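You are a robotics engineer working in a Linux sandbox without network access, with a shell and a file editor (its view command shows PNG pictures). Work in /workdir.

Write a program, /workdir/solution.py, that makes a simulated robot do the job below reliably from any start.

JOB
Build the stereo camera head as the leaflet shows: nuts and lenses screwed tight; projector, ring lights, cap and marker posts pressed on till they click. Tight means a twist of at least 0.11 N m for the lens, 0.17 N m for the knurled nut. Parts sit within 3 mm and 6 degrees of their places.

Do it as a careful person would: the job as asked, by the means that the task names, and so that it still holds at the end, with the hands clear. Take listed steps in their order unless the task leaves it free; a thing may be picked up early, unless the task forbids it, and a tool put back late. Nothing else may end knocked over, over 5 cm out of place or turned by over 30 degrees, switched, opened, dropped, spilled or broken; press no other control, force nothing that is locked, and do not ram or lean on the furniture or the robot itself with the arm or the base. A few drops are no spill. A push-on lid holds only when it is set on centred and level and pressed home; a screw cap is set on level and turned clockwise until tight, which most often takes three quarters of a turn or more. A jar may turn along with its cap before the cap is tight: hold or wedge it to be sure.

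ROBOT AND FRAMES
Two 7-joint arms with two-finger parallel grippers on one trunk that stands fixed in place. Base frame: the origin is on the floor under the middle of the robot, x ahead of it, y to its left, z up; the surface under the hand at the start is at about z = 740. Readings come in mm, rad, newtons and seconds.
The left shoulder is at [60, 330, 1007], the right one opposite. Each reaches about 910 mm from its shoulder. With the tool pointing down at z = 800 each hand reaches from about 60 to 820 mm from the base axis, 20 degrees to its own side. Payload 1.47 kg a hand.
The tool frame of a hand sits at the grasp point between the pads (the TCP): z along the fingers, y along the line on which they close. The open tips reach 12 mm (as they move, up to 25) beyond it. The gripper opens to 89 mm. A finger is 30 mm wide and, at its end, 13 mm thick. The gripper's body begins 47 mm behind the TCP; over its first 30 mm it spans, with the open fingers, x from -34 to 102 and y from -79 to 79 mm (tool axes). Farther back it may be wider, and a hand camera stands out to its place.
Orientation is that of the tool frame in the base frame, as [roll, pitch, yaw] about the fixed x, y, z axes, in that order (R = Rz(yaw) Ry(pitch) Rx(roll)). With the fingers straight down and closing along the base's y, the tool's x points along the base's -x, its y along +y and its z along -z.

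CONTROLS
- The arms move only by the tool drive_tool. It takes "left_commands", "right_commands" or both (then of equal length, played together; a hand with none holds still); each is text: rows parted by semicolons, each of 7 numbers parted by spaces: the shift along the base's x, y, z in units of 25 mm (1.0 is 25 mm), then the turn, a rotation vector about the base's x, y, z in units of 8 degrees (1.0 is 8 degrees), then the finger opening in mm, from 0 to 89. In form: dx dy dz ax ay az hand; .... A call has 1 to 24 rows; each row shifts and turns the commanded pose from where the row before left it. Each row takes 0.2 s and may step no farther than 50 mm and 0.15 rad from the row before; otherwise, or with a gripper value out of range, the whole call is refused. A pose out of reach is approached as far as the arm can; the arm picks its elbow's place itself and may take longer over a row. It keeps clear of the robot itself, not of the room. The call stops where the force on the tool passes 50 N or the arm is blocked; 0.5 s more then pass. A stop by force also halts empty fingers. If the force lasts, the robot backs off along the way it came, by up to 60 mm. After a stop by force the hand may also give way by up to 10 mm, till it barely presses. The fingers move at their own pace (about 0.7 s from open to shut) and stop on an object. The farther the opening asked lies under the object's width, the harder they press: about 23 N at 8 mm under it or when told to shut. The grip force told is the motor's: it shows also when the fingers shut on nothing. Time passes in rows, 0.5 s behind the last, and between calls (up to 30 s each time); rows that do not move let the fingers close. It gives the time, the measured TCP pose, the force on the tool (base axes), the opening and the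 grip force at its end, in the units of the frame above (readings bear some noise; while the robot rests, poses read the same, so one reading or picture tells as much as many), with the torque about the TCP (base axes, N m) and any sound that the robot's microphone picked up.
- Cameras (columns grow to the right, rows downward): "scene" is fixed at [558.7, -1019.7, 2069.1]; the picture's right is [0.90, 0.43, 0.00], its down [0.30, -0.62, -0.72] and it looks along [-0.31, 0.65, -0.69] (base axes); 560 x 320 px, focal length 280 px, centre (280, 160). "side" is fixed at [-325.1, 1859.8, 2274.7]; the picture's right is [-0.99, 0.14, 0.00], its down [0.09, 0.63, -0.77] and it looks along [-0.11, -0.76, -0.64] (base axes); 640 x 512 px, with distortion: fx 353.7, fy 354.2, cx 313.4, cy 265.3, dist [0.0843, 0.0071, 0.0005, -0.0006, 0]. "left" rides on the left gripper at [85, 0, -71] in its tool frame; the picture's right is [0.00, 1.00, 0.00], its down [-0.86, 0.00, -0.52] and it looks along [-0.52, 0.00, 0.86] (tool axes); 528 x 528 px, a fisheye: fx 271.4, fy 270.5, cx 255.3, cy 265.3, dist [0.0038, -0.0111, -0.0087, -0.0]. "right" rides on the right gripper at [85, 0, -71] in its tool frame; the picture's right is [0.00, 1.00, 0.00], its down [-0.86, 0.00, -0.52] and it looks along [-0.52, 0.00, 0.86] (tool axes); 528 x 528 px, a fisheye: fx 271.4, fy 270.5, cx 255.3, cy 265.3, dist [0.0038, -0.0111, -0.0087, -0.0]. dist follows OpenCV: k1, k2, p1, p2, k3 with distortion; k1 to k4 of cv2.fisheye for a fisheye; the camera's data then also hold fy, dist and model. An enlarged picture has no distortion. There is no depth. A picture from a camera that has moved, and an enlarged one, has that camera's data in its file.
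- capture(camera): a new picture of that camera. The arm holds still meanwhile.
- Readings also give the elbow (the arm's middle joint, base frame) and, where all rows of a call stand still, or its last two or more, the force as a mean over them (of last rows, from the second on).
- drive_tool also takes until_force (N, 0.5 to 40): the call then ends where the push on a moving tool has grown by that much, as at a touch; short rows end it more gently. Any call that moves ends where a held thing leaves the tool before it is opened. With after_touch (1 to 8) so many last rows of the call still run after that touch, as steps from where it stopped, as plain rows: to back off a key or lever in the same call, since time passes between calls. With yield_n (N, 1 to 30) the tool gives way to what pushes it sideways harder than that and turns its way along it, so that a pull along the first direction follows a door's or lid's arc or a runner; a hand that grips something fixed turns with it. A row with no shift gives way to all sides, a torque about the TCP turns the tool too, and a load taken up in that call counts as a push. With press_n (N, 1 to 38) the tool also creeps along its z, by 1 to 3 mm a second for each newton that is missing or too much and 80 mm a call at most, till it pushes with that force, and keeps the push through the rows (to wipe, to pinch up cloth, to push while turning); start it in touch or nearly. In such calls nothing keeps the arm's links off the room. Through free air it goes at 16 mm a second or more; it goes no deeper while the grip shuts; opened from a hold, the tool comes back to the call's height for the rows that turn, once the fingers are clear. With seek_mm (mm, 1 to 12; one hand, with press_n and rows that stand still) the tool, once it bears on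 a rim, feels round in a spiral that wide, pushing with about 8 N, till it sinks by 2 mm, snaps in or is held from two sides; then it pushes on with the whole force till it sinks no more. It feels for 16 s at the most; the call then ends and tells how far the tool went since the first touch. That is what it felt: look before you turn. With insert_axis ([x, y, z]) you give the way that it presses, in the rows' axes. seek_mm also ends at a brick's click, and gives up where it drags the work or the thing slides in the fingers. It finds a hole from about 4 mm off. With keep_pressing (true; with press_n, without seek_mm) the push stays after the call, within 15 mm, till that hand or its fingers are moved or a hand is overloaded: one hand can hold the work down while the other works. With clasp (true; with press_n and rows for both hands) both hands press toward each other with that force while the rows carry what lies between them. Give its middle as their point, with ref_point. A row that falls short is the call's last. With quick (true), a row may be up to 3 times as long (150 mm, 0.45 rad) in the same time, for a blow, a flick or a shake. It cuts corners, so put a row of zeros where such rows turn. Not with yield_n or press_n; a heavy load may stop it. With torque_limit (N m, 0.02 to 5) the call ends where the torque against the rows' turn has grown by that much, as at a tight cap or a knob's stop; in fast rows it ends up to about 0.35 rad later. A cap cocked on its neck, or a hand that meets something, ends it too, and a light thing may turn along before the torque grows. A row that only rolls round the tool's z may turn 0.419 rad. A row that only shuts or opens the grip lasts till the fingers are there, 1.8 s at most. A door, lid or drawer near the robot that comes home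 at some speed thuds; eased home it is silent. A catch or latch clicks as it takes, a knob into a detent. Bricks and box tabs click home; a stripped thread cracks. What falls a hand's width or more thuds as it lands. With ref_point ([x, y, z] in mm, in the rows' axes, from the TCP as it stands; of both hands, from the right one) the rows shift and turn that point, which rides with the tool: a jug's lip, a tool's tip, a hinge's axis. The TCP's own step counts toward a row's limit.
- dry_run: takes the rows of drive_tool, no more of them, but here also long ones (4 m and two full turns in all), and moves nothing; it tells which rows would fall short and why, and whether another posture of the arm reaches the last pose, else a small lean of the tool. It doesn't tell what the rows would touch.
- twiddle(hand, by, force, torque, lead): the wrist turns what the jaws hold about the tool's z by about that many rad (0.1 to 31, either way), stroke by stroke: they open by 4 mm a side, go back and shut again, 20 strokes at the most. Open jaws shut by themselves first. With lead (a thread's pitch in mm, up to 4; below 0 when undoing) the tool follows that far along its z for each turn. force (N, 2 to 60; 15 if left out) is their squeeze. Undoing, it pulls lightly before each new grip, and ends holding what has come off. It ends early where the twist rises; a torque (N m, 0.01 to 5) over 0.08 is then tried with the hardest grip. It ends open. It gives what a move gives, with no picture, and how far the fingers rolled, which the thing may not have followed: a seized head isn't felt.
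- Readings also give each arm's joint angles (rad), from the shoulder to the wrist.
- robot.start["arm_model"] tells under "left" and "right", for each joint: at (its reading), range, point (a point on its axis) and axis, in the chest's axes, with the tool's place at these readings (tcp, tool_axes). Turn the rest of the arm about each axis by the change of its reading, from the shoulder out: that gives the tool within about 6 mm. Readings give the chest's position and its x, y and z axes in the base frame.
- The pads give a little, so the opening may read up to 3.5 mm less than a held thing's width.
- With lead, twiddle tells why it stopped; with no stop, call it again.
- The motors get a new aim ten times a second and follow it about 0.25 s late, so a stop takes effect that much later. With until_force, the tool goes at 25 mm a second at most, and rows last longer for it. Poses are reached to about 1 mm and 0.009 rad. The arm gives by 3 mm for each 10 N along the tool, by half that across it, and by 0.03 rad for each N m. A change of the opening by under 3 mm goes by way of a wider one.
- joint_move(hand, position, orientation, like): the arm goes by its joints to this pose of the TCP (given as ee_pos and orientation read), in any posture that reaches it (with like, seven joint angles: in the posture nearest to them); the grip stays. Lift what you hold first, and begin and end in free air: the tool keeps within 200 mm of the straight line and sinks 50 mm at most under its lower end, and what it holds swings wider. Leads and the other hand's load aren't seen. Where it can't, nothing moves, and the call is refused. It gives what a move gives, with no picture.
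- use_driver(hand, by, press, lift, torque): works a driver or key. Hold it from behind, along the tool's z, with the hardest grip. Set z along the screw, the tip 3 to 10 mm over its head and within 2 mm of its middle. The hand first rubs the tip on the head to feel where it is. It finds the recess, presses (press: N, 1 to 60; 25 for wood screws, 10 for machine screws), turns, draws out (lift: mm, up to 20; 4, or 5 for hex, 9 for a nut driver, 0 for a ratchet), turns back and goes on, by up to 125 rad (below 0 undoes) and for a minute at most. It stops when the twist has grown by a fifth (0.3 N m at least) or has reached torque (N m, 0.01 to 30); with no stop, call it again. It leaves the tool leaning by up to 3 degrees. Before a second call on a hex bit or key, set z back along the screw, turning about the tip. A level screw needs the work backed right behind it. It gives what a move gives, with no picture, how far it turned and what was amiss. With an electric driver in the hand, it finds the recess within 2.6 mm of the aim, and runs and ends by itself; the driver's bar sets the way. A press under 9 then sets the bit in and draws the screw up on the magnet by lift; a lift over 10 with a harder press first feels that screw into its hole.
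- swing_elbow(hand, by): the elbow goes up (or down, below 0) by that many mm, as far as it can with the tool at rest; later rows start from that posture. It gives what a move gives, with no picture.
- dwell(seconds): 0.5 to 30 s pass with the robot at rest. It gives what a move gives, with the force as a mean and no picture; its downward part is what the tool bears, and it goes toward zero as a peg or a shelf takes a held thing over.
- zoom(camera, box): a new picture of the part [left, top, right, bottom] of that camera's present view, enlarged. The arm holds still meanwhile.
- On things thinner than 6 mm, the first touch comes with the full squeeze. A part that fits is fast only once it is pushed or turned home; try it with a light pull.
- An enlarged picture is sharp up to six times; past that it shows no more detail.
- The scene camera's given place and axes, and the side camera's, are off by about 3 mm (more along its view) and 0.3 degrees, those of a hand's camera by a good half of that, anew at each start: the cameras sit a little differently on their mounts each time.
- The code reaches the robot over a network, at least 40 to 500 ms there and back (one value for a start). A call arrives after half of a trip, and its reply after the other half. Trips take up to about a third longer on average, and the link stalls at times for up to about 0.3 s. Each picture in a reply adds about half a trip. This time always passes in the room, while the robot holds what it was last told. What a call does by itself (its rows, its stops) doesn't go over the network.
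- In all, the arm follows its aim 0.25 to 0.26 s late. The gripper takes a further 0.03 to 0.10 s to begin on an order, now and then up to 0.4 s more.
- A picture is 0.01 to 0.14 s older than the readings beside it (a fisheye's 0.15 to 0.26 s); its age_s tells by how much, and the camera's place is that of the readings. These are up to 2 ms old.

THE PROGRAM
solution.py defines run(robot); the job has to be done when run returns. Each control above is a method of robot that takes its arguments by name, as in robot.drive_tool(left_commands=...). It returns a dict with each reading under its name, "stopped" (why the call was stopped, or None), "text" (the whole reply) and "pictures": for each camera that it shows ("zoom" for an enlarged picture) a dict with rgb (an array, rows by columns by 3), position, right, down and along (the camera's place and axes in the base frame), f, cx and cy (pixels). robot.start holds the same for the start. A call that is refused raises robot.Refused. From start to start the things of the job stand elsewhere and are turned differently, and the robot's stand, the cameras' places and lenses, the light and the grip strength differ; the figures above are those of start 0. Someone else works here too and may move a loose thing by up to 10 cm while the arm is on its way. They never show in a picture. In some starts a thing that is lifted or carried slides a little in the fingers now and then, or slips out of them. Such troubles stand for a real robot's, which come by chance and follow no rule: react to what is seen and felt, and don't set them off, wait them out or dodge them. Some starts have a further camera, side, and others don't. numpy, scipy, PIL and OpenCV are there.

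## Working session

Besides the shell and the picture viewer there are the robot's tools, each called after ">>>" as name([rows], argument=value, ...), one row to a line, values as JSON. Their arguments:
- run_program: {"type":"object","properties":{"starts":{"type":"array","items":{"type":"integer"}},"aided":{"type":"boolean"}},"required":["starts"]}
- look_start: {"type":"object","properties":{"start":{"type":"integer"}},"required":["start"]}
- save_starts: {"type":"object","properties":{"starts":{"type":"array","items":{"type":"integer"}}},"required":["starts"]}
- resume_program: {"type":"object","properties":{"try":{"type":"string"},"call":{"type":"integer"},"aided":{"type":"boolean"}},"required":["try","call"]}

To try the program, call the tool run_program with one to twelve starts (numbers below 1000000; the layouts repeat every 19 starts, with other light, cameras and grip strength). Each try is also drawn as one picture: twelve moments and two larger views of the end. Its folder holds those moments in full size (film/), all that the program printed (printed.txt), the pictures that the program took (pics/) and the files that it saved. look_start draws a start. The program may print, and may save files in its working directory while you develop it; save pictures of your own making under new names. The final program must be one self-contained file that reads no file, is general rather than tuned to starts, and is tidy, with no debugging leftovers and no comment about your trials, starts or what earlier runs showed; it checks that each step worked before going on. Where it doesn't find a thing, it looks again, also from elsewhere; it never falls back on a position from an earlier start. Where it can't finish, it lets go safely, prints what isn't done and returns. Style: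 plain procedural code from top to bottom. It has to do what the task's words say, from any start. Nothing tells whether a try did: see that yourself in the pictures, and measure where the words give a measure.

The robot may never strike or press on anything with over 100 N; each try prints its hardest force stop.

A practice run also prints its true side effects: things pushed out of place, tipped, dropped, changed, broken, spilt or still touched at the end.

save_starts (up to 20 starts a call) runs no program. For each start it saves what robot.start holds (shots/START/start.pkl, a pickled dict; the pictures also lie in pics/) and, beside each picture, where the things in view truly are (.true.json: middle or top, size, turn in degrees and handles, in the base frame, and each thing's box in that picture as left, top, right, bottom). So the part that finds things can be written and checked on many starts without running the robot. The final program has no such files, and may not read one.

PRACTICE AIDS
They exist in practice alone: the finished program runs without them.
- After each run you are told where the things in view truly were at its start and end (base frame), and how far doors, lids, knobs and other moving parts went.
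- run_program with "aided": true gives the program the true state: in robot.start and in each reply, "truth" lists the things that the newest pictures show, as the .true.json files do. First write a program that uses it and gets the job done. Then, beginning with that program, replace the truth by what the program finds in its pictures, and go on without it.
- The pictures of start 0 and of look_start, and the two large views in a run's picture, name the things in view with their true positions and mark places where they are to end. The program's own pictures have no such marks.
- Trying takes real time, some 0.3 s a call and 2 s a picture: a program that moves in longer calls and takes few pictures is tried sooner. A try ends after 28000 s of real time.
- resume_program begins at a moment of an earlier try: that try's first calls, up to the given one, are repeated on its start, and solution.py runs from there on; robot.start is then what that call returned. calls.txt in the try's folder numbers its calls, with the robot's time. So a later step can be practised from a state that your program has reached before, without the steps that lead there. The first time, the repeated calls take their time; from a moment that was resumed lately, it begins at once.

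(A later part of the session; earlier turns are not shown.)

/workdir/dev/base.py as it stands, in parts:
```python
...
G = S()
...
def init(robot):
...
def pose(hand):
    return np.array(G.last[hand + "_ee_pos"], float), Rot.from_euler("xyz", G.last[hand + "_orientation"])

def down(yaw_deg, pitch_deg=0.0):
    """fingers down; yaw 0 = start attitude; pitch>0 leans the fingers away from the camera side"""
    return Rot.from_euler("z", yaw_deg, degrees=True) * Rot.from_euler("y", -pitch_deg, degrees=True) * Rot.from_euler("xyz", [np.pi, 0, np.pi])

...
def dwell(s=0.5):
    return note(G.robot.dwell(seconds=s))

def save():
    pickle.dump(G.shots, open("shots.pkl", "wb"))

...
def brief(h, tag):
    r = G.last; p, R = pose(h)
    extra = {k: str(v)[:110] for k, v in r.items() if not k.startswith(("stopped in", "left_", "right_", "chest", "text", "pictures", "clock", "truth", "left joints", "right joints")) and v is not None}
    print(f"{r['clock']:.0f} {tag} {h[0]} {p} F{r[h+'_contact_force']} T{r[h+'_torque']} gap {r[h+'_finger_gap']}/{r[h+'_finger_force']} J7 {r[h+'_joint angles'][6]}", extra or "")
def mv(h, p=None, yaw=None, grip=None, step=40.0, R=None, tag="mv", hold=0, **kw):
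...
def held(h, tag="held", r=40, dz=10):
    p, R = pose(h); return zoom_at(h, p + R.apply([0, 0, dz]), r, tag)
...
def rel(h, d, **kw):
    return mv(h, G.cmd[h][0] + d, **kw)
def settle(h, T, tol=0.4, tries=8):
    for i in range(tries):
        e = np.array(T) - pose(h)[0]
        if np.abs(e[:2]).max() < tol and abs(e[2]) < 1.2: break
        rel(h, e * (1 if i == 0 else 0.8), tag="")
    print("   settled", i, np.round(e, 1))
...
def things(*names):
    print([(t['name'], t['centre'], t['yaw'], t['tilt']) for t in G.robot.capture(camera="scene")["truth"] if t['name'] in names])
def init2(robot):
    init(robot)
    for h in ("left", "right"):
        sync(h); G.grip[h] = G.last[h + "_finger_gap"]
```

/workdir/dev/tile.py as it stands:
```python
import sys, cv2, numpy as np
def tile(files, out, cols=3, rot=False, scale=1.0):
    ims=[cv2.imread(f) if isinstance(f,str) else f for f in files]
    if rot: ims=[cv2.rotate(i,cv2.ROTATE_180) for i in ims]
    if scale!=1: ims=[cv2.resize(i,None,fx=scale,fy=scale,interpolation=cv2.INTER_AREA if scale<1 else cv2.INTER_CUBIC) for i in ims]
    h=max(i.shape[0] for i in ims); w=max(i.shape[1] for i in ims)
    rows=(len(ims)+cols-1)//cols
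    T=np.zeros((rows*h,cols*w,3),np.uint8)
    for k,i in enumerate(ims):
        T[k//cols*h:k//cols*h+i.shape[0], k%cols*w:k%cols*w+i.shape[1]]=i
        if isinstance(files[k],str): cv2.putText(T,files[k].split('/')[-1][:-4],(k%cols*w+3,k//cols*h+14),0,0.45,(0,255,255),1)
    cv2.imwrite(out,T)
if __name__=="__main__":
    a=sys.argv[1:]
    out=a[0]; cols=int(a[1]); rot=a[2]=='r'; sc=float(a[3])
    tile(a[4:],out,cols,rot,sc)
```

```bash
cd /workdir; ls; ls dev runs; cat dev/base.py; echo ------; diff <(cat dev/base.py) solution.py
```

```text
dev
pics
runs
shots
solution.py
start0
v
dev:
an1.py
base.py
fit_body.py
fit_parts.py
geo.py
last.py
mfit.py
sh.py
tile.py

runs:
002_start1
003_start0
004_start0
005_start0
006_start0
007_start0
008_start0
009_start0
010_start0
011_start0
import numpy as np, cv2, pickle
from scipy.spatial.transform import Rotation as Rot

class S: pass
G = S()
G.shots = []

def note(r):
    G.last = r
    return r

def init(robot):
    G.robot = robot; G.last = robot.start
    G.fish = {h: robot.start["pictures"][h] for h in ("left", "right") if h in robot.start.get("pictures", {})}
    for h in ("left", "right"):
        if h not in G.fish:
            G.fish[h] = robot.capture(camera=h)["pictures"][h]
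    G.mount = {}
    for h in ("left", "right"):
        p, R = pose(h); c = G.fish[h]
        G.mount[h] = (R.inv().apply(c["position"] - p), R.inv().apply([c["right"], c["down"], c["along"]]))

def pose(hand):
    return np.array(G.last[hand + "_ee_pos"], float), Rot.from_euler("xyz", G.last[hand + "_orientation"])

def down(yaw_deg, pitch_deg=0.0):
    """fingers down; yaw 0 = start attitude; pitch>0 leans the fingers away from the camera side"""
    return Rot.from_euler("z", yaw_deg, degrees=True) * Rot.from_euler("y", -pitch_deg, degrees=True) * Rot.from_euler("xyz", [np.pi, 0, np.pi])

def rows_to(hand, p, R, grip, step=40.0, turn=0.13):
    p0, R0 = pose(hand)
    d = np.array(p, float) - p0
    w = (R * R0.inv()).as_rotvec()
    n = max(1, int(np.ceil(max(np.linalg.norm(d) / step, np.linalg.norm(w) / turn))))
    row = " ".join("%.4f" % v for v in list(d / n / 25) + list(np.degrees(w) / n / 8)) + " %.1f" % grip
    return [row] * n

def go(hand, p, R, grip=89, step=40.0, **kw):
    rows = rows_to(hand, p, R, grip, step)
    for i in range(0, len(rows), 24):
        note(G.robot.drive_tool(**{hand + "_commands": ";".join(rows[i:i + 24])}, **kw))
        if G.last["stopped"]: break
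    q, Q = pose(hand)
    print("go", hand, np.round(p, 1), "err", np.round(q - p, 1), np.round(np.degrees((Q * R.inv()).as_rotvec()), 2), G.last["stopped"], "J", G.last[hand + "_joint angles"], "F", G.last[hand+"_contact_force"], "gap", G.last[hand+"_finger_gap"], G.last[hand+"_finger_force"], "t", G.last["clock"])
    return G.last

def fish_px(hand, pts):
    p, R = pose(hand); c = G.fish[hand]; t, A = G.mount[hand]
    q = (R.inv().apply(np.atleast_2d(pts) - p) - t) @ A.T
    r = np.hypot(q[:, 0], q[:, 1]) + 1e-9
    th = np.arctan2(r, q[:, 2]); k = c["dist"]
    d = th * (1 + k[0] * th**2 + k[1] * th**4 + k[2] * th**6 + k[3] * th**8)
    return np.c_[c["f"] * d * q[:, 0] / r + c["cx"], c["fy"] * d * q[:, 1] / r + c["cy"]]

def zoom(cam, box, tag=""):
    r = G.robot.zoom(camera=cam, box=[int(b) for b in box])
    pic = r["pictures"]["zoom"]
    G.shots.append(dict(pic=pic, hand=cam, tag=tag, pose=(G.last.get(cam + "_ee_pos"), G.last.get(cam + "_orientation")), gap=G.last.get(cam+"_finger_gap")))
    return pic

def zoom_at(hand, P, rad, tag=""):
    P = np.array(P, float)
    uv = fish_px(hand, P + rad * np.r_[np.eye(3), -np.eye(3)])
    c = fish_px(hand, P)[0]; h = max(np.abs(uv - c).max(), 20)
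    box = np.clip([c[0] - h, c[1] - h, c[0] + h, c[1] + h], 0, 527)
    return zoom(hand, box, tag)

def cap(cam, tag=""):
    r = G.robot.capture(camera=cam)
    pic = r["pictures"][cam]
    G.shots.append(dict(pic=pic, hand=cam, tag=tag, pose=(G.last.get(cam + "_ee_pos"), G.last.get(cam + "_orientation")), gap=G.last.get(cam+"_finger_gap")))
    return pic

def dwell(s=0.5):
    return note(G.robot.dwell(seconds=s))

def save():
    pickle.dump(G.shots, open("shots.pkl", "wb"))

def view(hand, P, yaw, dist, pitch=0.0, tilt=31.1):
    """put the camera at dist from P, with P on a ray that is tilt degrees from the tool's z"""
    R = down(yaw, pitch)
    ray = np.array([-np.sin(np.radians(tilt)), 0, np.cos(np.radians(tilt))])
    p = np.array(P, float) - R.apply(np.array([85, 0, -71.0]) + dist * ray)
    go(hand, p, R); a = pose(hand); dwell(0.5); b = pose(hand)
    print("   settle", np.round(b[0] - a[0], 2), np.round(np.degrees((b[1] * a[1].inv()).as_rotvec()), 2))

G.cmd = {}
def ext(gap): return 25.2 - 56.3 + np.sqrt(56.3**2 - ((gap - 17) / 2)**2)
def sync(h): G.cmd[h] = pose(h)
def brief(h, tag):
    r = G.last; p, R = pose(h)
    extra = {k: str(v)[:110] for k, v in r.items() if not k.startswith(("stopped in", "left_", "right_", "chest", "text", "pictures", "clock", "truth", "left joints", "right joints")) and v is not None}
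    print(f"{r['clock']:.0f} {tag} {h[0]} {p} F{r[h+'_contact_force']} T{r[h+'_torque']} gap {r[h+'_finger_gap']}/{r[h+'_finger_force']} J7 {r[h+'_joint angles'][6]}", extra or "")
def mv(h, p=None, yaw=None, grip=None, step=40.0, R=None, tag="mv", hold=0, **kw):
    if h not in G.cmd: sync(h)
    p0, R0 = G.cmd[h]
    p = p0 if p is None else np.array(p, float)
    if R is None: R = R0 if yaw is None else down(yaw)
    if grip is None: grip = G.grip[h]
    G.grip[h] = grip
    d = p - p0; w = (R * R0.inv()).as_rotvec()
    n = max(1, int(np.ceil(max(np.linalg.norm(d) / step, np.linalg.norm(w) / 0.13))))
    rows = [" ".join("%.4f" % v for v in list(d / n / 25) + list(np.degrees(w) / n / 8)) + " %.1f" % grip] * n + ["0 0 0 0 0 0 %.1f" % grip] * hold
    for i in range(0, len(rows), 24):
        note(G.robot.drive_tool(**{h + "_commands": ";".join(rows[i:i + 24])}, **kw))
        if G.last["stopped"]: break
    G.cmd[h] = (p, R)
    if G.last["stopped"] or "press_n" in kw:
        q = pose(h)[0]
        if "seek_mm" in kw: G.cmd[h] = (q, R)
        elif "press_n" in kw: G.cmd[h] = (np.r_[p[:2], q[2]], R)
        else: G.cmd[h] = (p0 + d * np.dot(q - p0, d) / max(np.dot(d, d), 1e-9), R)
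    if tag or G.last["stopped"] or "heard" in G.last: brief(h, tag)
    if "out of reach" in G.last["text"]: print("REACH", G.last["text"][-200:]); raise SystemError
    return G.last
G.grip = {"left": 89, "right": 89}
def up(h, z, **kw): return mv(h, np.r_[G.cmd[h][0][:2], z], **kw)
def held(h, tag="held", r=40, dz=10):
    p, R = pose(h); return zoom_at(h, p + R.apply([0, 0, dz]), r, tag)
def truth(name, near=None):
    c = [t for t in G.truth if t["name"] == name]
    if near is not None: c.sort(key=lambda t: np.hypot(*(np.array(t["centre"][:2]) - near[:2])))
    return c[0]
def pick(h, name, near, yaw, width, tip, high=880):
    mv(h, [near[0], near[1], high], yaw, min(89, width + 20))
    G.truth = G.robot.capture(camera=h)["truth"]
    t = truth(name, np.array(near, float)); print(t)
    mv(h, [t["centre"][0], t["centre"][1], 740 + tip + ext(width) + 15], tag="")
    up(h, 740 + tip + ext(width), step=8, until_force=10)
    mv(h, grip=0, tag="shut", hold=3)
    up(h, high, tag="lift")
def park(h):
    up(h, 900, tag="")
    mv(h, [400, 330 if h == "left" else -330, 950], 60 if h == "left" else -60, tag="park")

def rel(h, d, **kw):
    return mv(h, G.cmd[h][0] + d, **kw)
def settle(h, T, tol=0.4, tries=8):
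    for i in range(tries):
        e = np.array(T) - pose(h)[0]
        if np.abs(e[:2]).max() < tol and abs(e[2]) < 1.2: break
        rel(h, e * (1 if i == 0 else 0.8), tag="")
    print("   settled", i, np.round(e, 1))
def pick2(h, name, near, yaw, width, tip, high=860, exact=None):
    sync_p(h)
    mv(h, [near[0], near[1], high], yaw, min(89, width + 20), tag="")
    G.truth = G.robot.capture(camera=h)["truth"]
    t = truth(name, np.array(near, float)); c = np.array(t["centre"][:2])
    if exact is not None and np.hypot(*(c - exact)) < 1.5: c = np.array(exact)
    z = 740 + tip + ext(width)
    mv(h, [c[0], c[1], z + 12], tag="")
    up(h, z + 2, step=8, until_force=10, tag=""); settle(h, [c[0], c[1], z], 0.6)
    mv(h, grip=0, tag="shut", hold=3)
    p, R = pose(h); off = R.inv().apply(np.r_[c, 740] - p); off[1] = 0
    print("   ", name, c, "offset", np.round(off, 1))
    up(h, high, tag="lift")
    return off
def sync_p(h):
    if h not in G.cmd: sync(h)
    G.cmd[h] = (pose(h)[0], G.cmd[h][1])
def insert(h, off, xy, rim, seat, yaw, high=860, force=4):
    R = down(yaw); T = np.r_[xy, 740 + rim] - R.apply(off)
    sync_p(h); mv(h, [T[0], T[1], high], yaw, tag=""); mv(h, T + [0, 0, 8], tag="")
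    for k in range(10):
        settle(h, T + [0, 0, 2.0])
        rel(h, [0, 0, -6], step=1.5, until_force=force, tag="")
        e = pose(h)[0] - T; print("   try", k, np.round(e, 1), bool(G.last["stopped"]), G.last[h + "_contact_force"])
        if e[2] < -2: break
        sync_p(h)
    rel(h, [0, 0, seat - rim - e[2] - 2], step=3, until_force=8, tag="down")
    print("   depth", np.round(pose(h)[0] - T, 1), "want", seat - rim)
    return T
def release(h, gap, high=860):
    mv(h, grip=gap, hold=2, tag="open"); sync_p(h); up(h, high, tag="")

def seek(h, off, xy, rim, yaw, high=860, force=10, mm=4, bias=(0, 0, 0), tol=0.8):
    R = down(yaw); T = np.r_[xy, 740 + rim] - R.apply(off)
    sync_p(h); mv(h, [T[0], T[1], high], yaw, tag=""); mv(h, T + [0, 0, 6], tag="")
    settle(h, T + [0, 0, 3.0] + bias, tol, 4)
    mv(h, press_n=force, seek_mm=mm, hold=2, tag="seek"); print("   rel", np.round(pose(h)[0] - T, 1))
    return T
def things(*names):
    print([(t['name'], t['centre'], t['yaw'], t['tilt']) for t in G.robot.capture(camera="scene")["truth"] if t['name'] in names])
def init2(robot):
    init(robot)
    for h in ("left", "right"):
        sync(h); G.grip[h] = G.last[h + "_finger_gap"]
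------
114c114
<     if tag or G.last["stopped"] or "heard" in G.last: brief(h, tag)
---
>     if tag: brief(h, tag)
188a189,213
> def run(robot):
>   try:
>     init2(robot)
>     h="left"
>     R=down(90,-25)
>     z=R.apply([0,0,1]); 
>     tip=np.array([738.5,20,741.5+15*np.sin(np.radians(25))]); T=tip-z*ext(58)
>     mv(h,T+[-30,0,90],R=R,grip=76)
>     mv(h,T+[0,0,20]); settle(h,T+[0,0,15],1.0,3)
>     rel(h,[0,0,-15],step=5,until_force=8); settle(h,T,1.0,3)
>     mv(h,grip=0,hold=3,tag="shut"); held(h,r=60)
>     rel(h,[0,0,15]); mv(h,hold=4); print(G.last["left_mean force"]); held(h,r=60); things("face plate")
>     rel(h,[-45,40,0]); rel(h,[0,0,-20],step=3,until_force=4)
>     release(h,76,830); things("face plate")
>     off=pick2(h,"face plate",[694,53],90,58,1.5,high=830)
>     mv(h,hold=5); print(G.last["left_mean force"]); held(h,r=110); cap(h)
>     T=seek(h,off,[595,-10],58,90,high=830); held(h,r=60)
>     things("face plate")
>     if pose(h)[0][2]-T[2]>-18:
>         mv(h,press_n=10,seek_mm=3,hold=2,tag="seek"); print("   rel", np.round(pose(h)[0] - T, 1))
>         things("face plate")
>     release(h,76); zoom_at(h,[595,-10,780],120,"placed")
>     things("face plate")
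>   finally:
>     save()
```

```bash
cd /workdir; cat dev/geo.py; echo -----; cat dev/mfit.py; echo ----; cat dev/last.py dev/sh.py; echo; sed -n 110,140p runs/011_start0/calls.txt | cut -c1-260
```

```text
import numpy as np, cv2, pickle, sys
from scipy.spatial.transform import Rotation as Rot
from scipy.ndimage import map_coordinates, gaussian_filter
from scipy.optimize import least_squares

def cam_of(pic, err=None):
    A=np.array([pic['right'],pic['down'],pic['along']],float)
    u,_,vt=np.linalg.svd(A); A=u@vt
    p=np.array(pic['position'],float)
    if err is not None:
        p=p+A.T@err[:3]; A=Rot.from_rotvec(np.array(err[3:6])*1e-3).as_matrix().T@A
    return p,A,pic['f'],np.array([pic['cx'],pic['cy']])
def proj(cam,P):
    p,A,f,c=cam; q=(np.atleast_2d(P)-p)@A.T
    return q[:,:2]/q[:,2:]*f+c
def ray(cam,uv):
    p,A,f,c=cam; uv=np.atleast_2d(uv)
    return np.c_[(uv-c)/f,np.ones(len(uv))]@A
def onplane(cam,uv,z):
    d=ray(cam,uv); return cam[0]+d*((z-cam[0][2])/d[:,2])[:,None]
def ortho(pic,z,x0,x1,y0,y1,res,err=None):
    cam=cam_of(pic,err)
    xs=np.arange(x1,x0,-res); ys=np.arange(y1,y0,-res)
    Y,X=np.meshgrid(ys,xs)
    uv=proj(cam,np.c_[X.ravel(),Y.ravel(),np.full(X.size,z)]).astype(np.float32)
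    return cv2.remap(pic['rgb'][:,:,::-1],uv[:,0].reshape(X.shape),uv[:,1].reshape(X.shape),cv2.INTER_LINEAR)
def tri(cams,uvs):
    M=np.zeros((3,3)); b=np.zeros(3)
    for c,uv in zip(cams,uvs):
        d=ray(c,uv)[0]; d/=np.linalg.norm(d); K=np.eye(3)-np.outer(d,d); M+=K; b+=K@c[0]
    return np.linalg.solve(M,b)
-----
from geo import *
class M:
    def __init__(s): s.P=[]; s.T=[]; s.boxes=[]; s.cyls=[]; s.sil=[]; s.balls=[]
    def line(s,a,b,n=10,m=0.08):
        a=np.array(a,float); b=np.array(b,float); t=np.linspace(m,1-m,n)[:,None]
        s.P.append(a+(b-a)*t); s.T.append(np.tile((b-a)/np.linalg.norm(b-a),(n,1)))
    def rect(s,x0,x1,y0,y1,z,n=10):
        c=[(x0,y0,z),(x1,y0,z),(x1,y1,z),(x0,y1,z)]
        for i in range(4): s.line(c[i],c[(i+1)%4],n)
    def circle(s,x,y,r,z,n=40):
        a=np.arange(n)*2*np.pi/n
        s.P.append(np.c_[x+r*np.cos(a),y+r*np.sin(a),np.full(n,z)]); s.T.append(np.c_[-np.sin(a),np.cos(a),0*a])
    def box(s,x0,x1,y0,y1,z0,z1): s.boxes.append((np.array([x0,y0,z0],float),np.array([x1,y1,z1],float)))
    def cyl(s,x,y,r,z0,z1,n=8):
        s.cyls.append((x,y,r,z0,z1))
        if n: s.sil.append((x,y,r,z0,z1,n))
    def samples(s,eye):
        P=list(s.P); T=list(s.T)
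        for x,y,r,z0,z1,n in s.sil:
            d=eye[:2]-[x,y]; D=np.linalg.norm(d); a0=np.arctan2(d[1],d[0]); da=np.arccos(min(r/D,1))
            for a in (a0+da,a0-da):
                P.append(np.c_[np.full(n,x+r*np.cos(a)),np.full(n,y+r*np.sin(a)),z0+(z1-z0)*np.linspace(.12,.88,n)]); T.append(np.tile([0,0,1.],(n,1)))
        for x,y,z,r in s.balls:
            c=np.array([x,y,z]); d=eye-c; D=np.linalg.norm(d); d/=D; u=np.cross(d,[0,0,1.]); u/=np.linalg.norm(u); v=np.cross(d,u)
            a=np.arange(40)*2*np.pi/40; rr=r*np.sqrt(1-(r/D)**2)
            P.append(c+d*r*r/D+rr*(np.outer(np.cos(a),u)+np.outer(np.sin(a),v))); T.append(np.outer(-np.sin(a),u)+np.outer(np.cos(a),v))
        return np.vstack(P),np.vstack(T)
    def visible(s,P,eye,e=0.15):
        d=eye-P; d=np.where(np.abs(d)<1e-9,1e-9,d); vis=np.ones(len(P),bool)
        for lo,hi in s.boxes:
            t0=(lo+e-P)/d; t1=(hi-e-P)/d
            a=np.minimum(t0,t1).max(1); b=np.maximum(t0,t1).min(1)
            vis&=~((a<b)&(b>0)&(a<1))
        for x,y,r,z0,z1 in s.cyls:
            q=P[:,:2]-[x,y]; A=(d[:,:2]**2).sum(1); B=(q*d[:,:2]).sum(1); C=(q**2).sum(1)-(r-e)**2
            D=B*B-A*C; sq=np.sqrt(np.maximum(D,0)); t0=(z0+e-P[:,2])/d[:,2]; t1=(z1-e-P[:,2])/d[:,2]
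            a=np.maximum((-B-sq)/A,np.minimum(t0,t1)); b=np.minimum((-B+sq)/A,np.maximum(t0,t1))
            vis&=~((D>0)&(a<b)&(b>0)&(a<1))
        return vis
def search(img,uv,nrm,rng,thr=1.5):
    k=np.arange(-rng-2,rng+2.01,0.5); tg=nrm[:,::-1]*[1,-1]
    prof=0
    for o in (-2,-1,0,1,2):
        q=(uv[:,None]+k[None,:,None]*nrm[:,None]+o*tg[:,None]).astype(np.float32)
        prof=prof+cv2.remap(img,q[...,0],q[...,1],cv2.INTER_LINEAR,borderMode=cv2.BORDER_REPLICATE)/5
    g=np.sqrt(((prof[:,2:]-prof[:,:-2])**2).mean(2)); k=k[1:-1]
    pk=(g[:,1:-1]>=g[:,2:])&(g[:,1:-1]>g[:,:-2]); kk=k[1:-1]
    sc=np.where(pk,np.sqrt(g[:,1:-1])*np.exp(-0.5*(kk/(0.7*rng))**2),0)
    j=sc.argmax(1); i=np.arange(len(j)); a,b,c=g[i,j],g[i,j+1],g[i,j+2]
    off=kk[j]+0.5*np.clip(0.5*(a-c)/np.minimum(a-2*b+c,-1e-6),-1,1)
    return off,np.where(sc.max(1)>0,np.clip((b-thr)/6,0,1),0)
def multifit(pics,build,th,free,place,ranges=(10,6,4,3,2,2),prior=None,draw=None):
    """th: dict; build(th)->M ; place(th,i)->(R,t,err) """
    imgs=[cv2.GaussianBlur(p['rgb'].astype(np.float32),(0,0),0.8) for p in pics]
    th=dict(th)
    def projall(th):
        m=build(th); out=[]
        for i,p in enumerate(pics):
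            R,t,err=place(th,i); cam=cam_of(p,err); eye=R.T@(cam[0]-t)
            P,T=m.samples(eye); out.append((proj(cam,P@R.T+t),P,T,eye,cam,R,t))
        return m,out
    for rng in ranges:
        m,out=projall(th); data=[]
        for img,(uv,P,T,eye,cam,R,t) in zip(imgs,out):
            tg=proj(cam,(P+0.01*T)@R.T+t)-uv; tg/=np.linalg.norm(tg,axis=1)[:,None]; nrm=tg[:,::-1]*[1,-1]
            ok=m.visible(P,eye)&(uv>4).all(1)&(uv<523).all(1)
            off,w=search(img,np.clip(uv,0,527),nrm,rng); data.append((ok,uv+off[:,None]*nrm,nrm,w))
        def res(th):
            _,out=projall(th)
            return np.concatenate([((o[0]-q)*n).sum(1)[ok] for o,(ok,q,n,w) in zip(out,data)])
        w0=np.concatenate([w[ok] for ok,q,n,w in data]); r0=res(th)
        J=np.array([(res({**th,k:th[k]+0.01})-r0)/0.01 for k in free]).T
        dx=np.zeros(len(free)); L=np.array([1/prior[k][1]**2 if prior and k in prior else 1e-3 for k in free]); x0=np.array([th[k]-prior[k][0] if prior and k in prior else 0 for k in free])
        for it in range(10):
            r=r0+J@dx; w=w0/(1+(r/(0.25*rng+0.1))**2)
            H=J.T@(J*w[:,None])+np.diag(L); dx=-np.linalg.solve(H,J.T@(w*r0)+L*x0)
        for k,d in zip(free,dx): th[k]+=d
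    r=r0+J@dx; print('n',len(r),'mad',np.median(np.abs(r[w0>0.5])),'good',(w0>0.5).mean())
    if draw:
        m,out=projall(th); ims=[]
        for p,o,(ok,q,n,w) in zip(pics,out,data):
            im=cv2.resize(np.ascontiguousarray(p['rgb'][:,:,::-1]),None,fx=draw[2],fy=draw[2],interpolation=cv2.INTER_CUBIC)
            for u,ww in zip(o[0][ok],w[ok]): cv2.circle(im,tuple(np.round(((u+.5)*draw[2]-.5)*16).astype(int)),16,(0,255,0) if ww>.5 else (0,0,255),-1,cv2.LINE_AA,4)
            ims.append(im)
        from tile import tile; tile(ims,draw[0],draw[1])
    return th
def Rz(d): return Rot.from_euler('z',d,degrees=True).as_matrix()
----
import sys,glob; sys.path.insert(0,'/workdir/dev')
from sh import *
r=sorted(glob.glob('/workdir/runs/*'))[-1]; s=load(r); print(r,len(s))
a=sys.argv[1:]
idx=eval(a[2]) if len(a)>2 else range(len(s))
show(s,idx,'/workdir/v/a.png',int(a[0]),float(a[1]),True)
import pickle, sys, cv2, numpy as np
sys.path.insert(0,'/workdir/dev')
from tile import tile
def load(run): return pickle.load(open(f'{run}/shots.pkl','rb'))
def bgr(s): return np.ascontiguousarray(s['pic']['rgb'][:,:,::-1])
def show(shots, idx, out, cols=3, scale=1.0, rot=False):
    ims=[]
    for i in idx:
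        im=bgr(shots[i]).copy()
        if rot: im=cv2.rotate(im,cv2.ROTATE_180)
        cv2.putText(im,f"{i} {shots[i]['tag']}",(3,14),0,0.5,(0,255,255),1); ims.append(im)
    tile(ims,out,cols,False,scale)

110 149.6 s drive_tool
111 150.6 s drive_tool
112 151.7 s drive_tool
113 152.8 s drive_tool
114 153.8 s drive_tool
115 154.9 s drive_tool
116 155.9 s drive_tool
117 157.9 s drive_tool
118 160.1 s drive_tool
119 162.9 s drive_tool
120 163.2 s zoom
121 163.8 s capture
122 165.8 s drive_tool
123 166.9 s drive_tool
124 167.9 s drive_tool
125 169.1 s drive_tool
126 170.1 s drive_tool
127 171.2 s drive_tool
128 188.3 s drive_tool
129 188.7 s zoom
130 189.3 s capture
131 206.6 s drive_tool
132 206.9 s capture
133 209.6 s drive_tool
134 210.7 s drive_tool
135 211.1 s zoom
136 211.6 s capture
```

```bash
cd /workdir; cat runs/011_start0/printed.txt | cut -c1-420 | tail -30; ls runs/011_start0 runs/011_start0/pics runs/011_start0/film; python3 dev/last.py 3 0.8
```

```text
124 mv l [712.7  26.2 853.5] F[0.2, -0.5, 0.0] T[-0.01, 0.01, 0.02] gap 76.6/0.1 J7 -1.548 
125 mv l [743.3  28.6 784.5] F[0.4, 0.4, -0.2] T[-0.05, 0.02, 0.01] gap 76.6/0.0 J7 -1.527 
   settled 1 [-0.4  0.1  0.1]
128 mv l [738.   27.7 766.7] F[0.0, 0.0, 0.5] T[0.03, 0.02, 0.0] gap 76.6/0.1 J7 -1.557 
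   settled 2 [ 0.  -0.4 -0.5]
132 shut l [738.4  29.4 767.7] F[0.2, 0.2, -0.1] T[0.02, 0.03, 0.0] gap 58.0/23.1 J7 -1.56 
134 mv l [739.3  30.6 782.7] F[-0.3, -0.6, -0.9] T[0.08, 0.0, -0.01] gap 58.0/22.5 J7 -1.548 
135 mv l [739.4  30.4 782.9] F[-0.6, -0.7, -0.7] T[0.01, 0.03, -0.01] gap 58.0/22.6 J7 -1.546 
[0.11, 0.08, -1.52]
[('face plate', [739.0, 14.0, 759.0], -90.0, 0)]
138 mv l [695.5  69.8 783.8] F[0.9, -1.0, -0.2] T[0.06, 0.01, 0.0] gap 58.0/22.9 J7 -1.723 
140 mv l [695.4  70.3 767.7] F[-1.0, -0.1, -1.1] T[-0.09, -0.01, 0.04] gap 58.0/22.8 J7 -1.738 {'stopped': 'stopped in row 7 (left hand): the force on the tool changed by as much as was asked; the commanded pose now li'}
142 open l [695.4  70.3 767.7] F[-0.6, -0.7, -0.1] T[-0.01, 0.0, 0.02] gap 75.7/0.1 J7 -1.738 
[('face plate', [695.0, 54.0, 744.0], -90.0, 0)]
   settled 7 [ 0.3  0.4 -0.1]
158 shut l [694.7  53.5 763.4] F[0.6, 0.2, -0.5] T[-0.06, 0.01, 0.01] gap 58.0/22.5 J7 -1.332 
    face plate [695.  54.] offset [-0.5  0.  23.4]
160 lift l [695.1  54.3 830.6] F[-0.2, -0.5, -1.5] T[0.0, -0.03, 0.0] gap 58.0/22.8 J7 -1.312 
163 mv l [695.5  54.8 831.1] F[-1.0, 0.4, -0.6] T[0.01, -0.03, 0.0] gap 58.0/22.7 J7 -1.312 
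[-0.05, 0.06, -1.61]
   settled 3 [-0.7 -0.3 -1.5]
188 seek l [593.7 -11.1 825.3] F[1.2, 1.0, 10.6] T[0.15, -0.09, -0.03] gap 0.0/18.1 J7 -1.196 {'the left tool went since the first touch': '[-1.5, -0.7, -0.3]'}
   rel [-1.3 -0.6  3.9]
[('face plate', [595.0, -11.0, 796.0], -91.0, 9)]
207 seek l [591.9  -6.7 822.4] F[-3.0, -5.0, 8.8] T[-0.07, -0.01, -0.06] gap 0.0/18.3 J7 -1.21 {'the left tool went since the first touch': '[-1.9, 4.3, -2.9]'}
   rel [-3.1  3.8  1. ]
[('face plate', [596.0, -10.0, 790.0], -90.0, 5)]
210 open l [592.5  -6.6 822.1] F[-0.2, -0.9, -0.7] T[0.01, 0.02, -0.01] gap 76.4/0.1 J7 -1.206 
[('face plate', [595.0, -10.0, 782.0], -90.0, 0)]
runs/011_start0:
calls.txt
film
film.png
pics
printed.txt
shots.pkl
solution.py

runs/011_start0/film:
00_117s.png
01_124s.png
02_132s.png
03_143s.png
04_152s.png
05_160s.png
06_169s.png
07_188s.png
08_189s.png
09_207s.png
10_212s.png
11_212s.png

runs/011_start0/pics:
108_left.json
108_left.png
109_right.json
109_right.png
119_zoom.json
119_zoom.png
122_zoom.json
122_zoom.png
123_scene.json
123_scene.png
128_scene.json
128_scene.png
130_left.json
130_left.png
145_zoom.json
145_zoom.png
146_left.json
146_left.png
156_zoom.json
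156_zoom.png
157_scene.json
157_scene.png
160_scene.json
160_scene.png
163_zoom.json
163_zoom.png
164_scene.json
164_scene.png
/workdir/runs/011_start0 6
```

View /workdir/v/a.png

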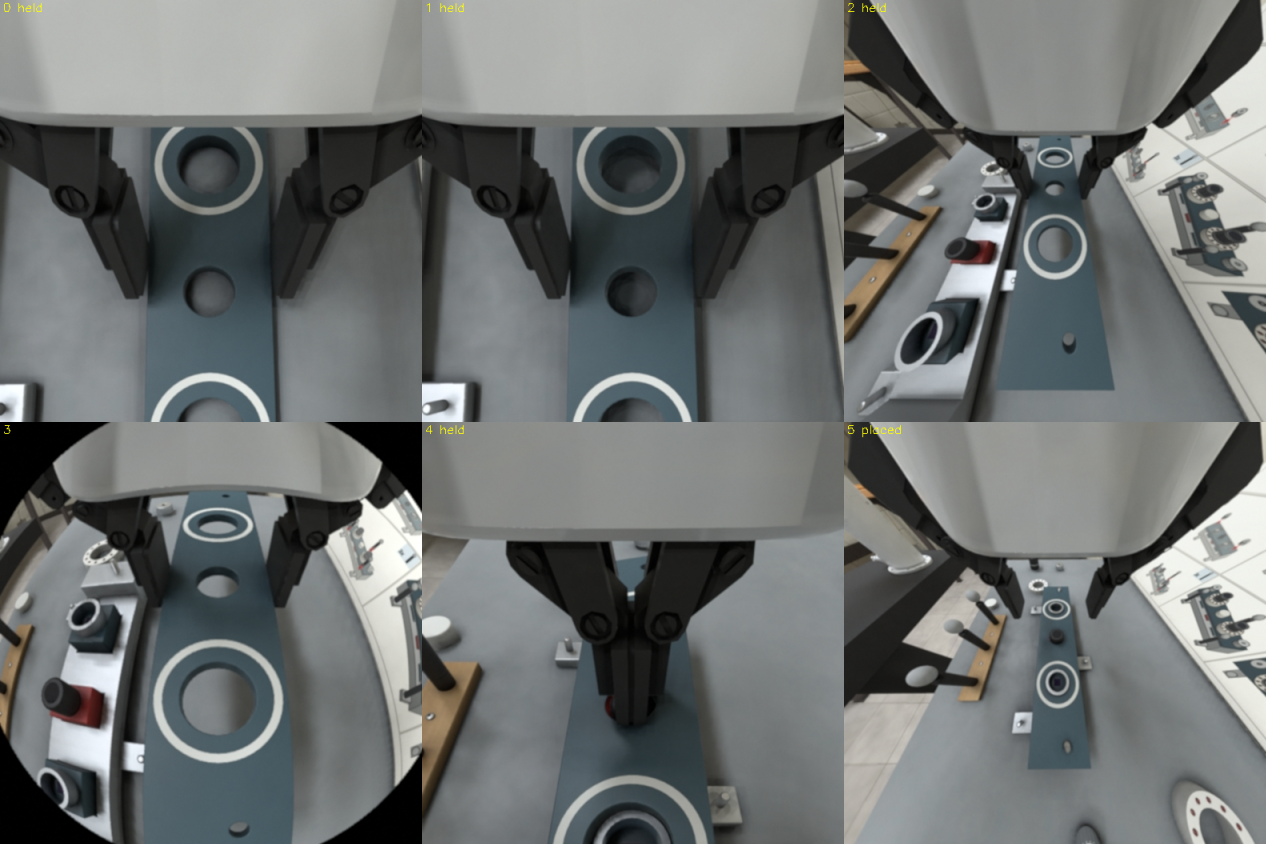

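```bash
cd /workdir; cat dev/base.py > solution.py; cat >> solution.py <<'EOF'
def run(robot):
  try:
    init(robot)
    h="left"
    mv_=mv
    G.last=robot.dwell(seconds=0.5)
    init2(robot); G.last=robot.dwell(seconds=0.5)
    G.cmd[h]=(pose(h)[0],down(90)); G.grip[h]=0
    brief(h,"start")
    off=np.array([-0.5,0,23.4]); R=down(90); T=np.r_[595,-10,740+58]-R.apply(off)
    mv(h,[T[0],T[1],830]); mv(h,T+[0,0,6]); settle(h,T+[0,0,3],0.6,4); brief(h,"settled")
    things("face plate")
    rel(h,[0,0,-26],step=3,until_force=4); things("face plate"); held(h,r=60)
    print(pose(h)[0]-T)
  finally:
    save()
EOF
sed -i 's/^    init(robot)\n    h="left"//' solution.py; python3 - <<'EOF'
s=open('/workdir/solution.py').read()
s=s.replace('''    init(robot)
    h="left"
    mv_=mv
    G.last=robot.dwell(seconds=0.5)
    init2(robot); G.last=robot.dwell(seconds=0.5)
''','''    h="left"
    init2(robot)
''')
open('/workdir/solution.py','w').write(s)
EOF
```

```text
(no output)
```

>>> resume_program(try="011_start0", call=119, aided=true)

```text
start 0: the program ran to its end; ended at 169 s after 9 calls; force stops 0; side effects: head projector is still touched; picture: runs/012_start0/film.png
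truly, at the start (base frame, mm): face plate middle [738.0, 13.0, 744.0], turned -90.0 degrees; camera module middle [699.0, 272.0, 761.0], turned 164.0 degrees; camera module middle [553.0, -229.0, 761.0], turned 30.0 degrees; dot projector middle [468.0, 179.0, 765.0], turned 91.0 degrees; diffuser cap middle [429.0, 112.0, 746.0], turned 123.0 degrees; lens middle [523.0, 299.0, 759.0], turned -42.0 degrees; ring light middle [545.0, 182.0, 747.0], turned -178.0 degrees; knurled nut middle [610.0, 293.0, 748.0], turned -43.0 degrees; lens middle [575.0, -403.0, 759.0], turned 93.0 degrees; ring light middle [741.0, -201.0, 747.0], turned 48.0 degrees; knurled nut middle [621.0, -211.0, 748.0], turned 160.0 degrees; marker post middle [460.0, 50.0, 789.0], turned 90.0 degrees; marker post middle [460.0, -10.0, 789.0], turned 90.0 degrees; marker post middle [460.0, -70.0, 789.0], turned 90.0 degrees; stereo head body middle [595.0, -10.0, 767.0], turned -90.0 degrees
truly, at the end (base frame, mm): face plate middle [702.0, 45.0, 744.0], turned -90.0 degrees; camera module middle [595.0, 55.0, 769.0], turned -180.0 degrees; camera module middle [595.0, -73.0, 769.0], turned 0.0 degrees; dot projector middle [595.0, -10.0, 773.0], turned 90.0 degrees; diffuser cap middle [429.0, 112.0, 746.0], turned 123.0 degrees; lens middle [523.0, 299.0, 759.0], turned -42.0 degrees; ring light middle [545.0, 182.0, 747.0], turned -178.0 degrees; knurled nut middle [610.0, 293.0, 748.0], turned -43.0 degrees; lens middle [575.0, -403.0, 759.0], turned 93.0 degrees; ring light middle [741.0, -201.0, 747.0], turned 48.0 degrees; knurled nut middle [621.0, -211.0, 748.0], turned 160.0 degrees; marker post middle [460.0, 50.0, 789.0], turned 90.0 degrees; marker post middle [460.0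, -10.0, 789.0], turned 90.0 degrees; marker post middle [460.0, -70.0, 789.0], turned 90.0 degrees; stereo head body middle [595.0, -10.0, 767.0], turned -90.0 degrees; red plug middle [445.0, -518.0, 747.0], turned 0.0 degrees
160 start l [696.7  55.3 847.5] F[0.0, 0.2, -0.5] T[0.02, -0.03, 0.01] gap 0.1/17.8 J7 -1.306 {'arm_model': "{'left': {'at': [1.06814, -0.42673, -0.39636, 2.08829, -0.16162, 1.45194, -2.41763], 'range': [[-3.05433, 3.05"}
163 mv l [593.6 -10.7 829.2] F[-0.1, 0.1, 0.7] T[0.04, 0.01, -0.02] gap 0.1/18.0 J7 -1.201 
164 mv l [594.2 -10.8 826.3] F[0.3, 0.4, 0.2] T[0.01, -0.02, 0.02] gap 0.1/18.1 J7 -1.201 
   settled 1 [-0.3  0.1 -0.2]
165 settled l [595.3 -10.6 824.6] F[0.3, 0.6, 0.5] T[-0.01, 0.02, 0.0] gap 0.1/18.0 J7 -1.203 
[('face plate', [702.0, 45.0, 744.0], -90.0, 0)]
167 mv l [594.8 -10.6 822.6] F[0.6, 0.2, 0.6] T[0.01, 0.03, 0.02] gap 0.1/17.9 J7 -1.203 {'stopped': 'stopped in row 3 (left hand): the force on the tool changed by as much as was asked; the commanded pose now li'}
[('face plate', [702.0, 45.0, 744.0], -90.0, 0)]
[-0.2 -0.1  1.2]
```

View /workdir/runs/012_start0/film.png

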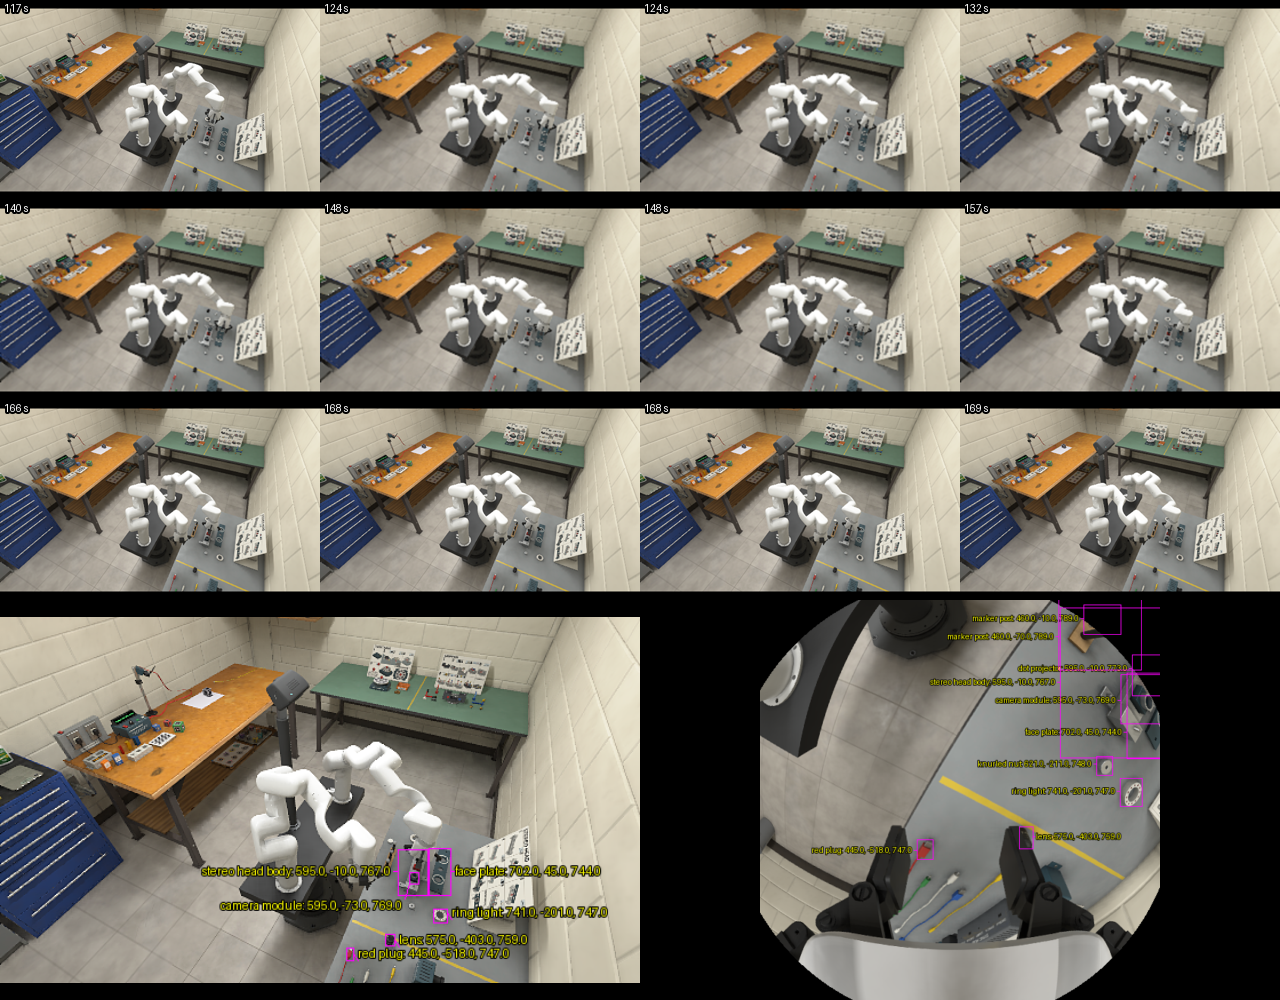

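```bash
cd /workdir; cat runs/012_start0/calls.txt | sed -n 84,130p | tr '\n' ';'; echo; cat runs/011_start0/calls.txt | sed -n 84,122p | tr '\n' ';'
```

```text
84 121.5 s zoom;85 123.5 s drive_tool;86 119.5 s drive_tool;87 119.8 s capture;88 120.4 s capture;89 123.9 s drive_tool;90 125.2 s drive_tool;91 126.2 s drive_tool;92 127.7 s drive_tool;93 128.7 s drive_tool;94 129.8 s drive_tool;95 131.6 s drive_tool;96 131.8 s zoom;97 133.2 s drive_tool;98 135.0 s drive_tool;99 135.3 s zoom;100 135.8 s capture;101 137.4 s drive_tool;102 138.4 s drive_tool;103 140.4 s drive_tool;104 141.7 s drive_tool;105 142.1 s capture;106 144.1 s drive_tool;107 144.4 s capture;108 146.0 s drive_tool;109 147.2 s drive_tool;110 148.3 s drive_tool;111 149.4 s drive_tool;112 150.4 s drive_tool;113 151.4 s drive_tool;114 152.4 s drive_tool;115 153.5 s drive_tool;116 154.5 s drive_tool;117 157.1 s drive_tool;118 158.4 s drive_tool;119 160.3 s drive_tool;120 160.7 s capture;121 161.2 s capture;122 163.2 s drive_tool;123 164.3 s drive_tool;124 165.3 s drive_tool;125 165.7 s capture;126 167.3 s drive_tool;127 167.8 s capture;128 168.3 s zoom;
84 121.5 s zoom;85 123.5 s drive_tool;86 119.5 s drive_tool;87 119.8 s capture;88 120.4 s capture;89 123.9 s drive_tool;90 125.3 s drive_tool;91 126.4 s drive_tool;92 127.8 s drive_tool;93 128.9 s drive_tool;94 129.9 s drive_tool;95 131.8 s drive_tool;96 132.1 s zoom;97 133.5 s drive_tool;98 135.3 s drive_tool;99 135.6 s zoom;100 136.1 s capture;101 137.7 s drive_tool;102 140.1 s drive_tool;103 141.8 s drive_tool;104 143.0 s drive_tool;105 143.4 s capture;106 145.3 s drive_tool;107 145.7 s capture;108 147.3 s drive_tool;109 148.5 s drive_tool;110 149.6 s drive_tool;111 150.6 s drive_tool;112 151.7 s drive_tool;113 152.8 s drive_tool;114 153.8 s drive_tool;115 154.9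 s drive_tool;116 155.9 s drive_tool;117 157.9 s drive_tool;118 160.1 s drive_tool;119 162.9 s drive_tool;120 163.2 s zoom;121 163.8 s capture;122 165.8 s drive_tool;
```

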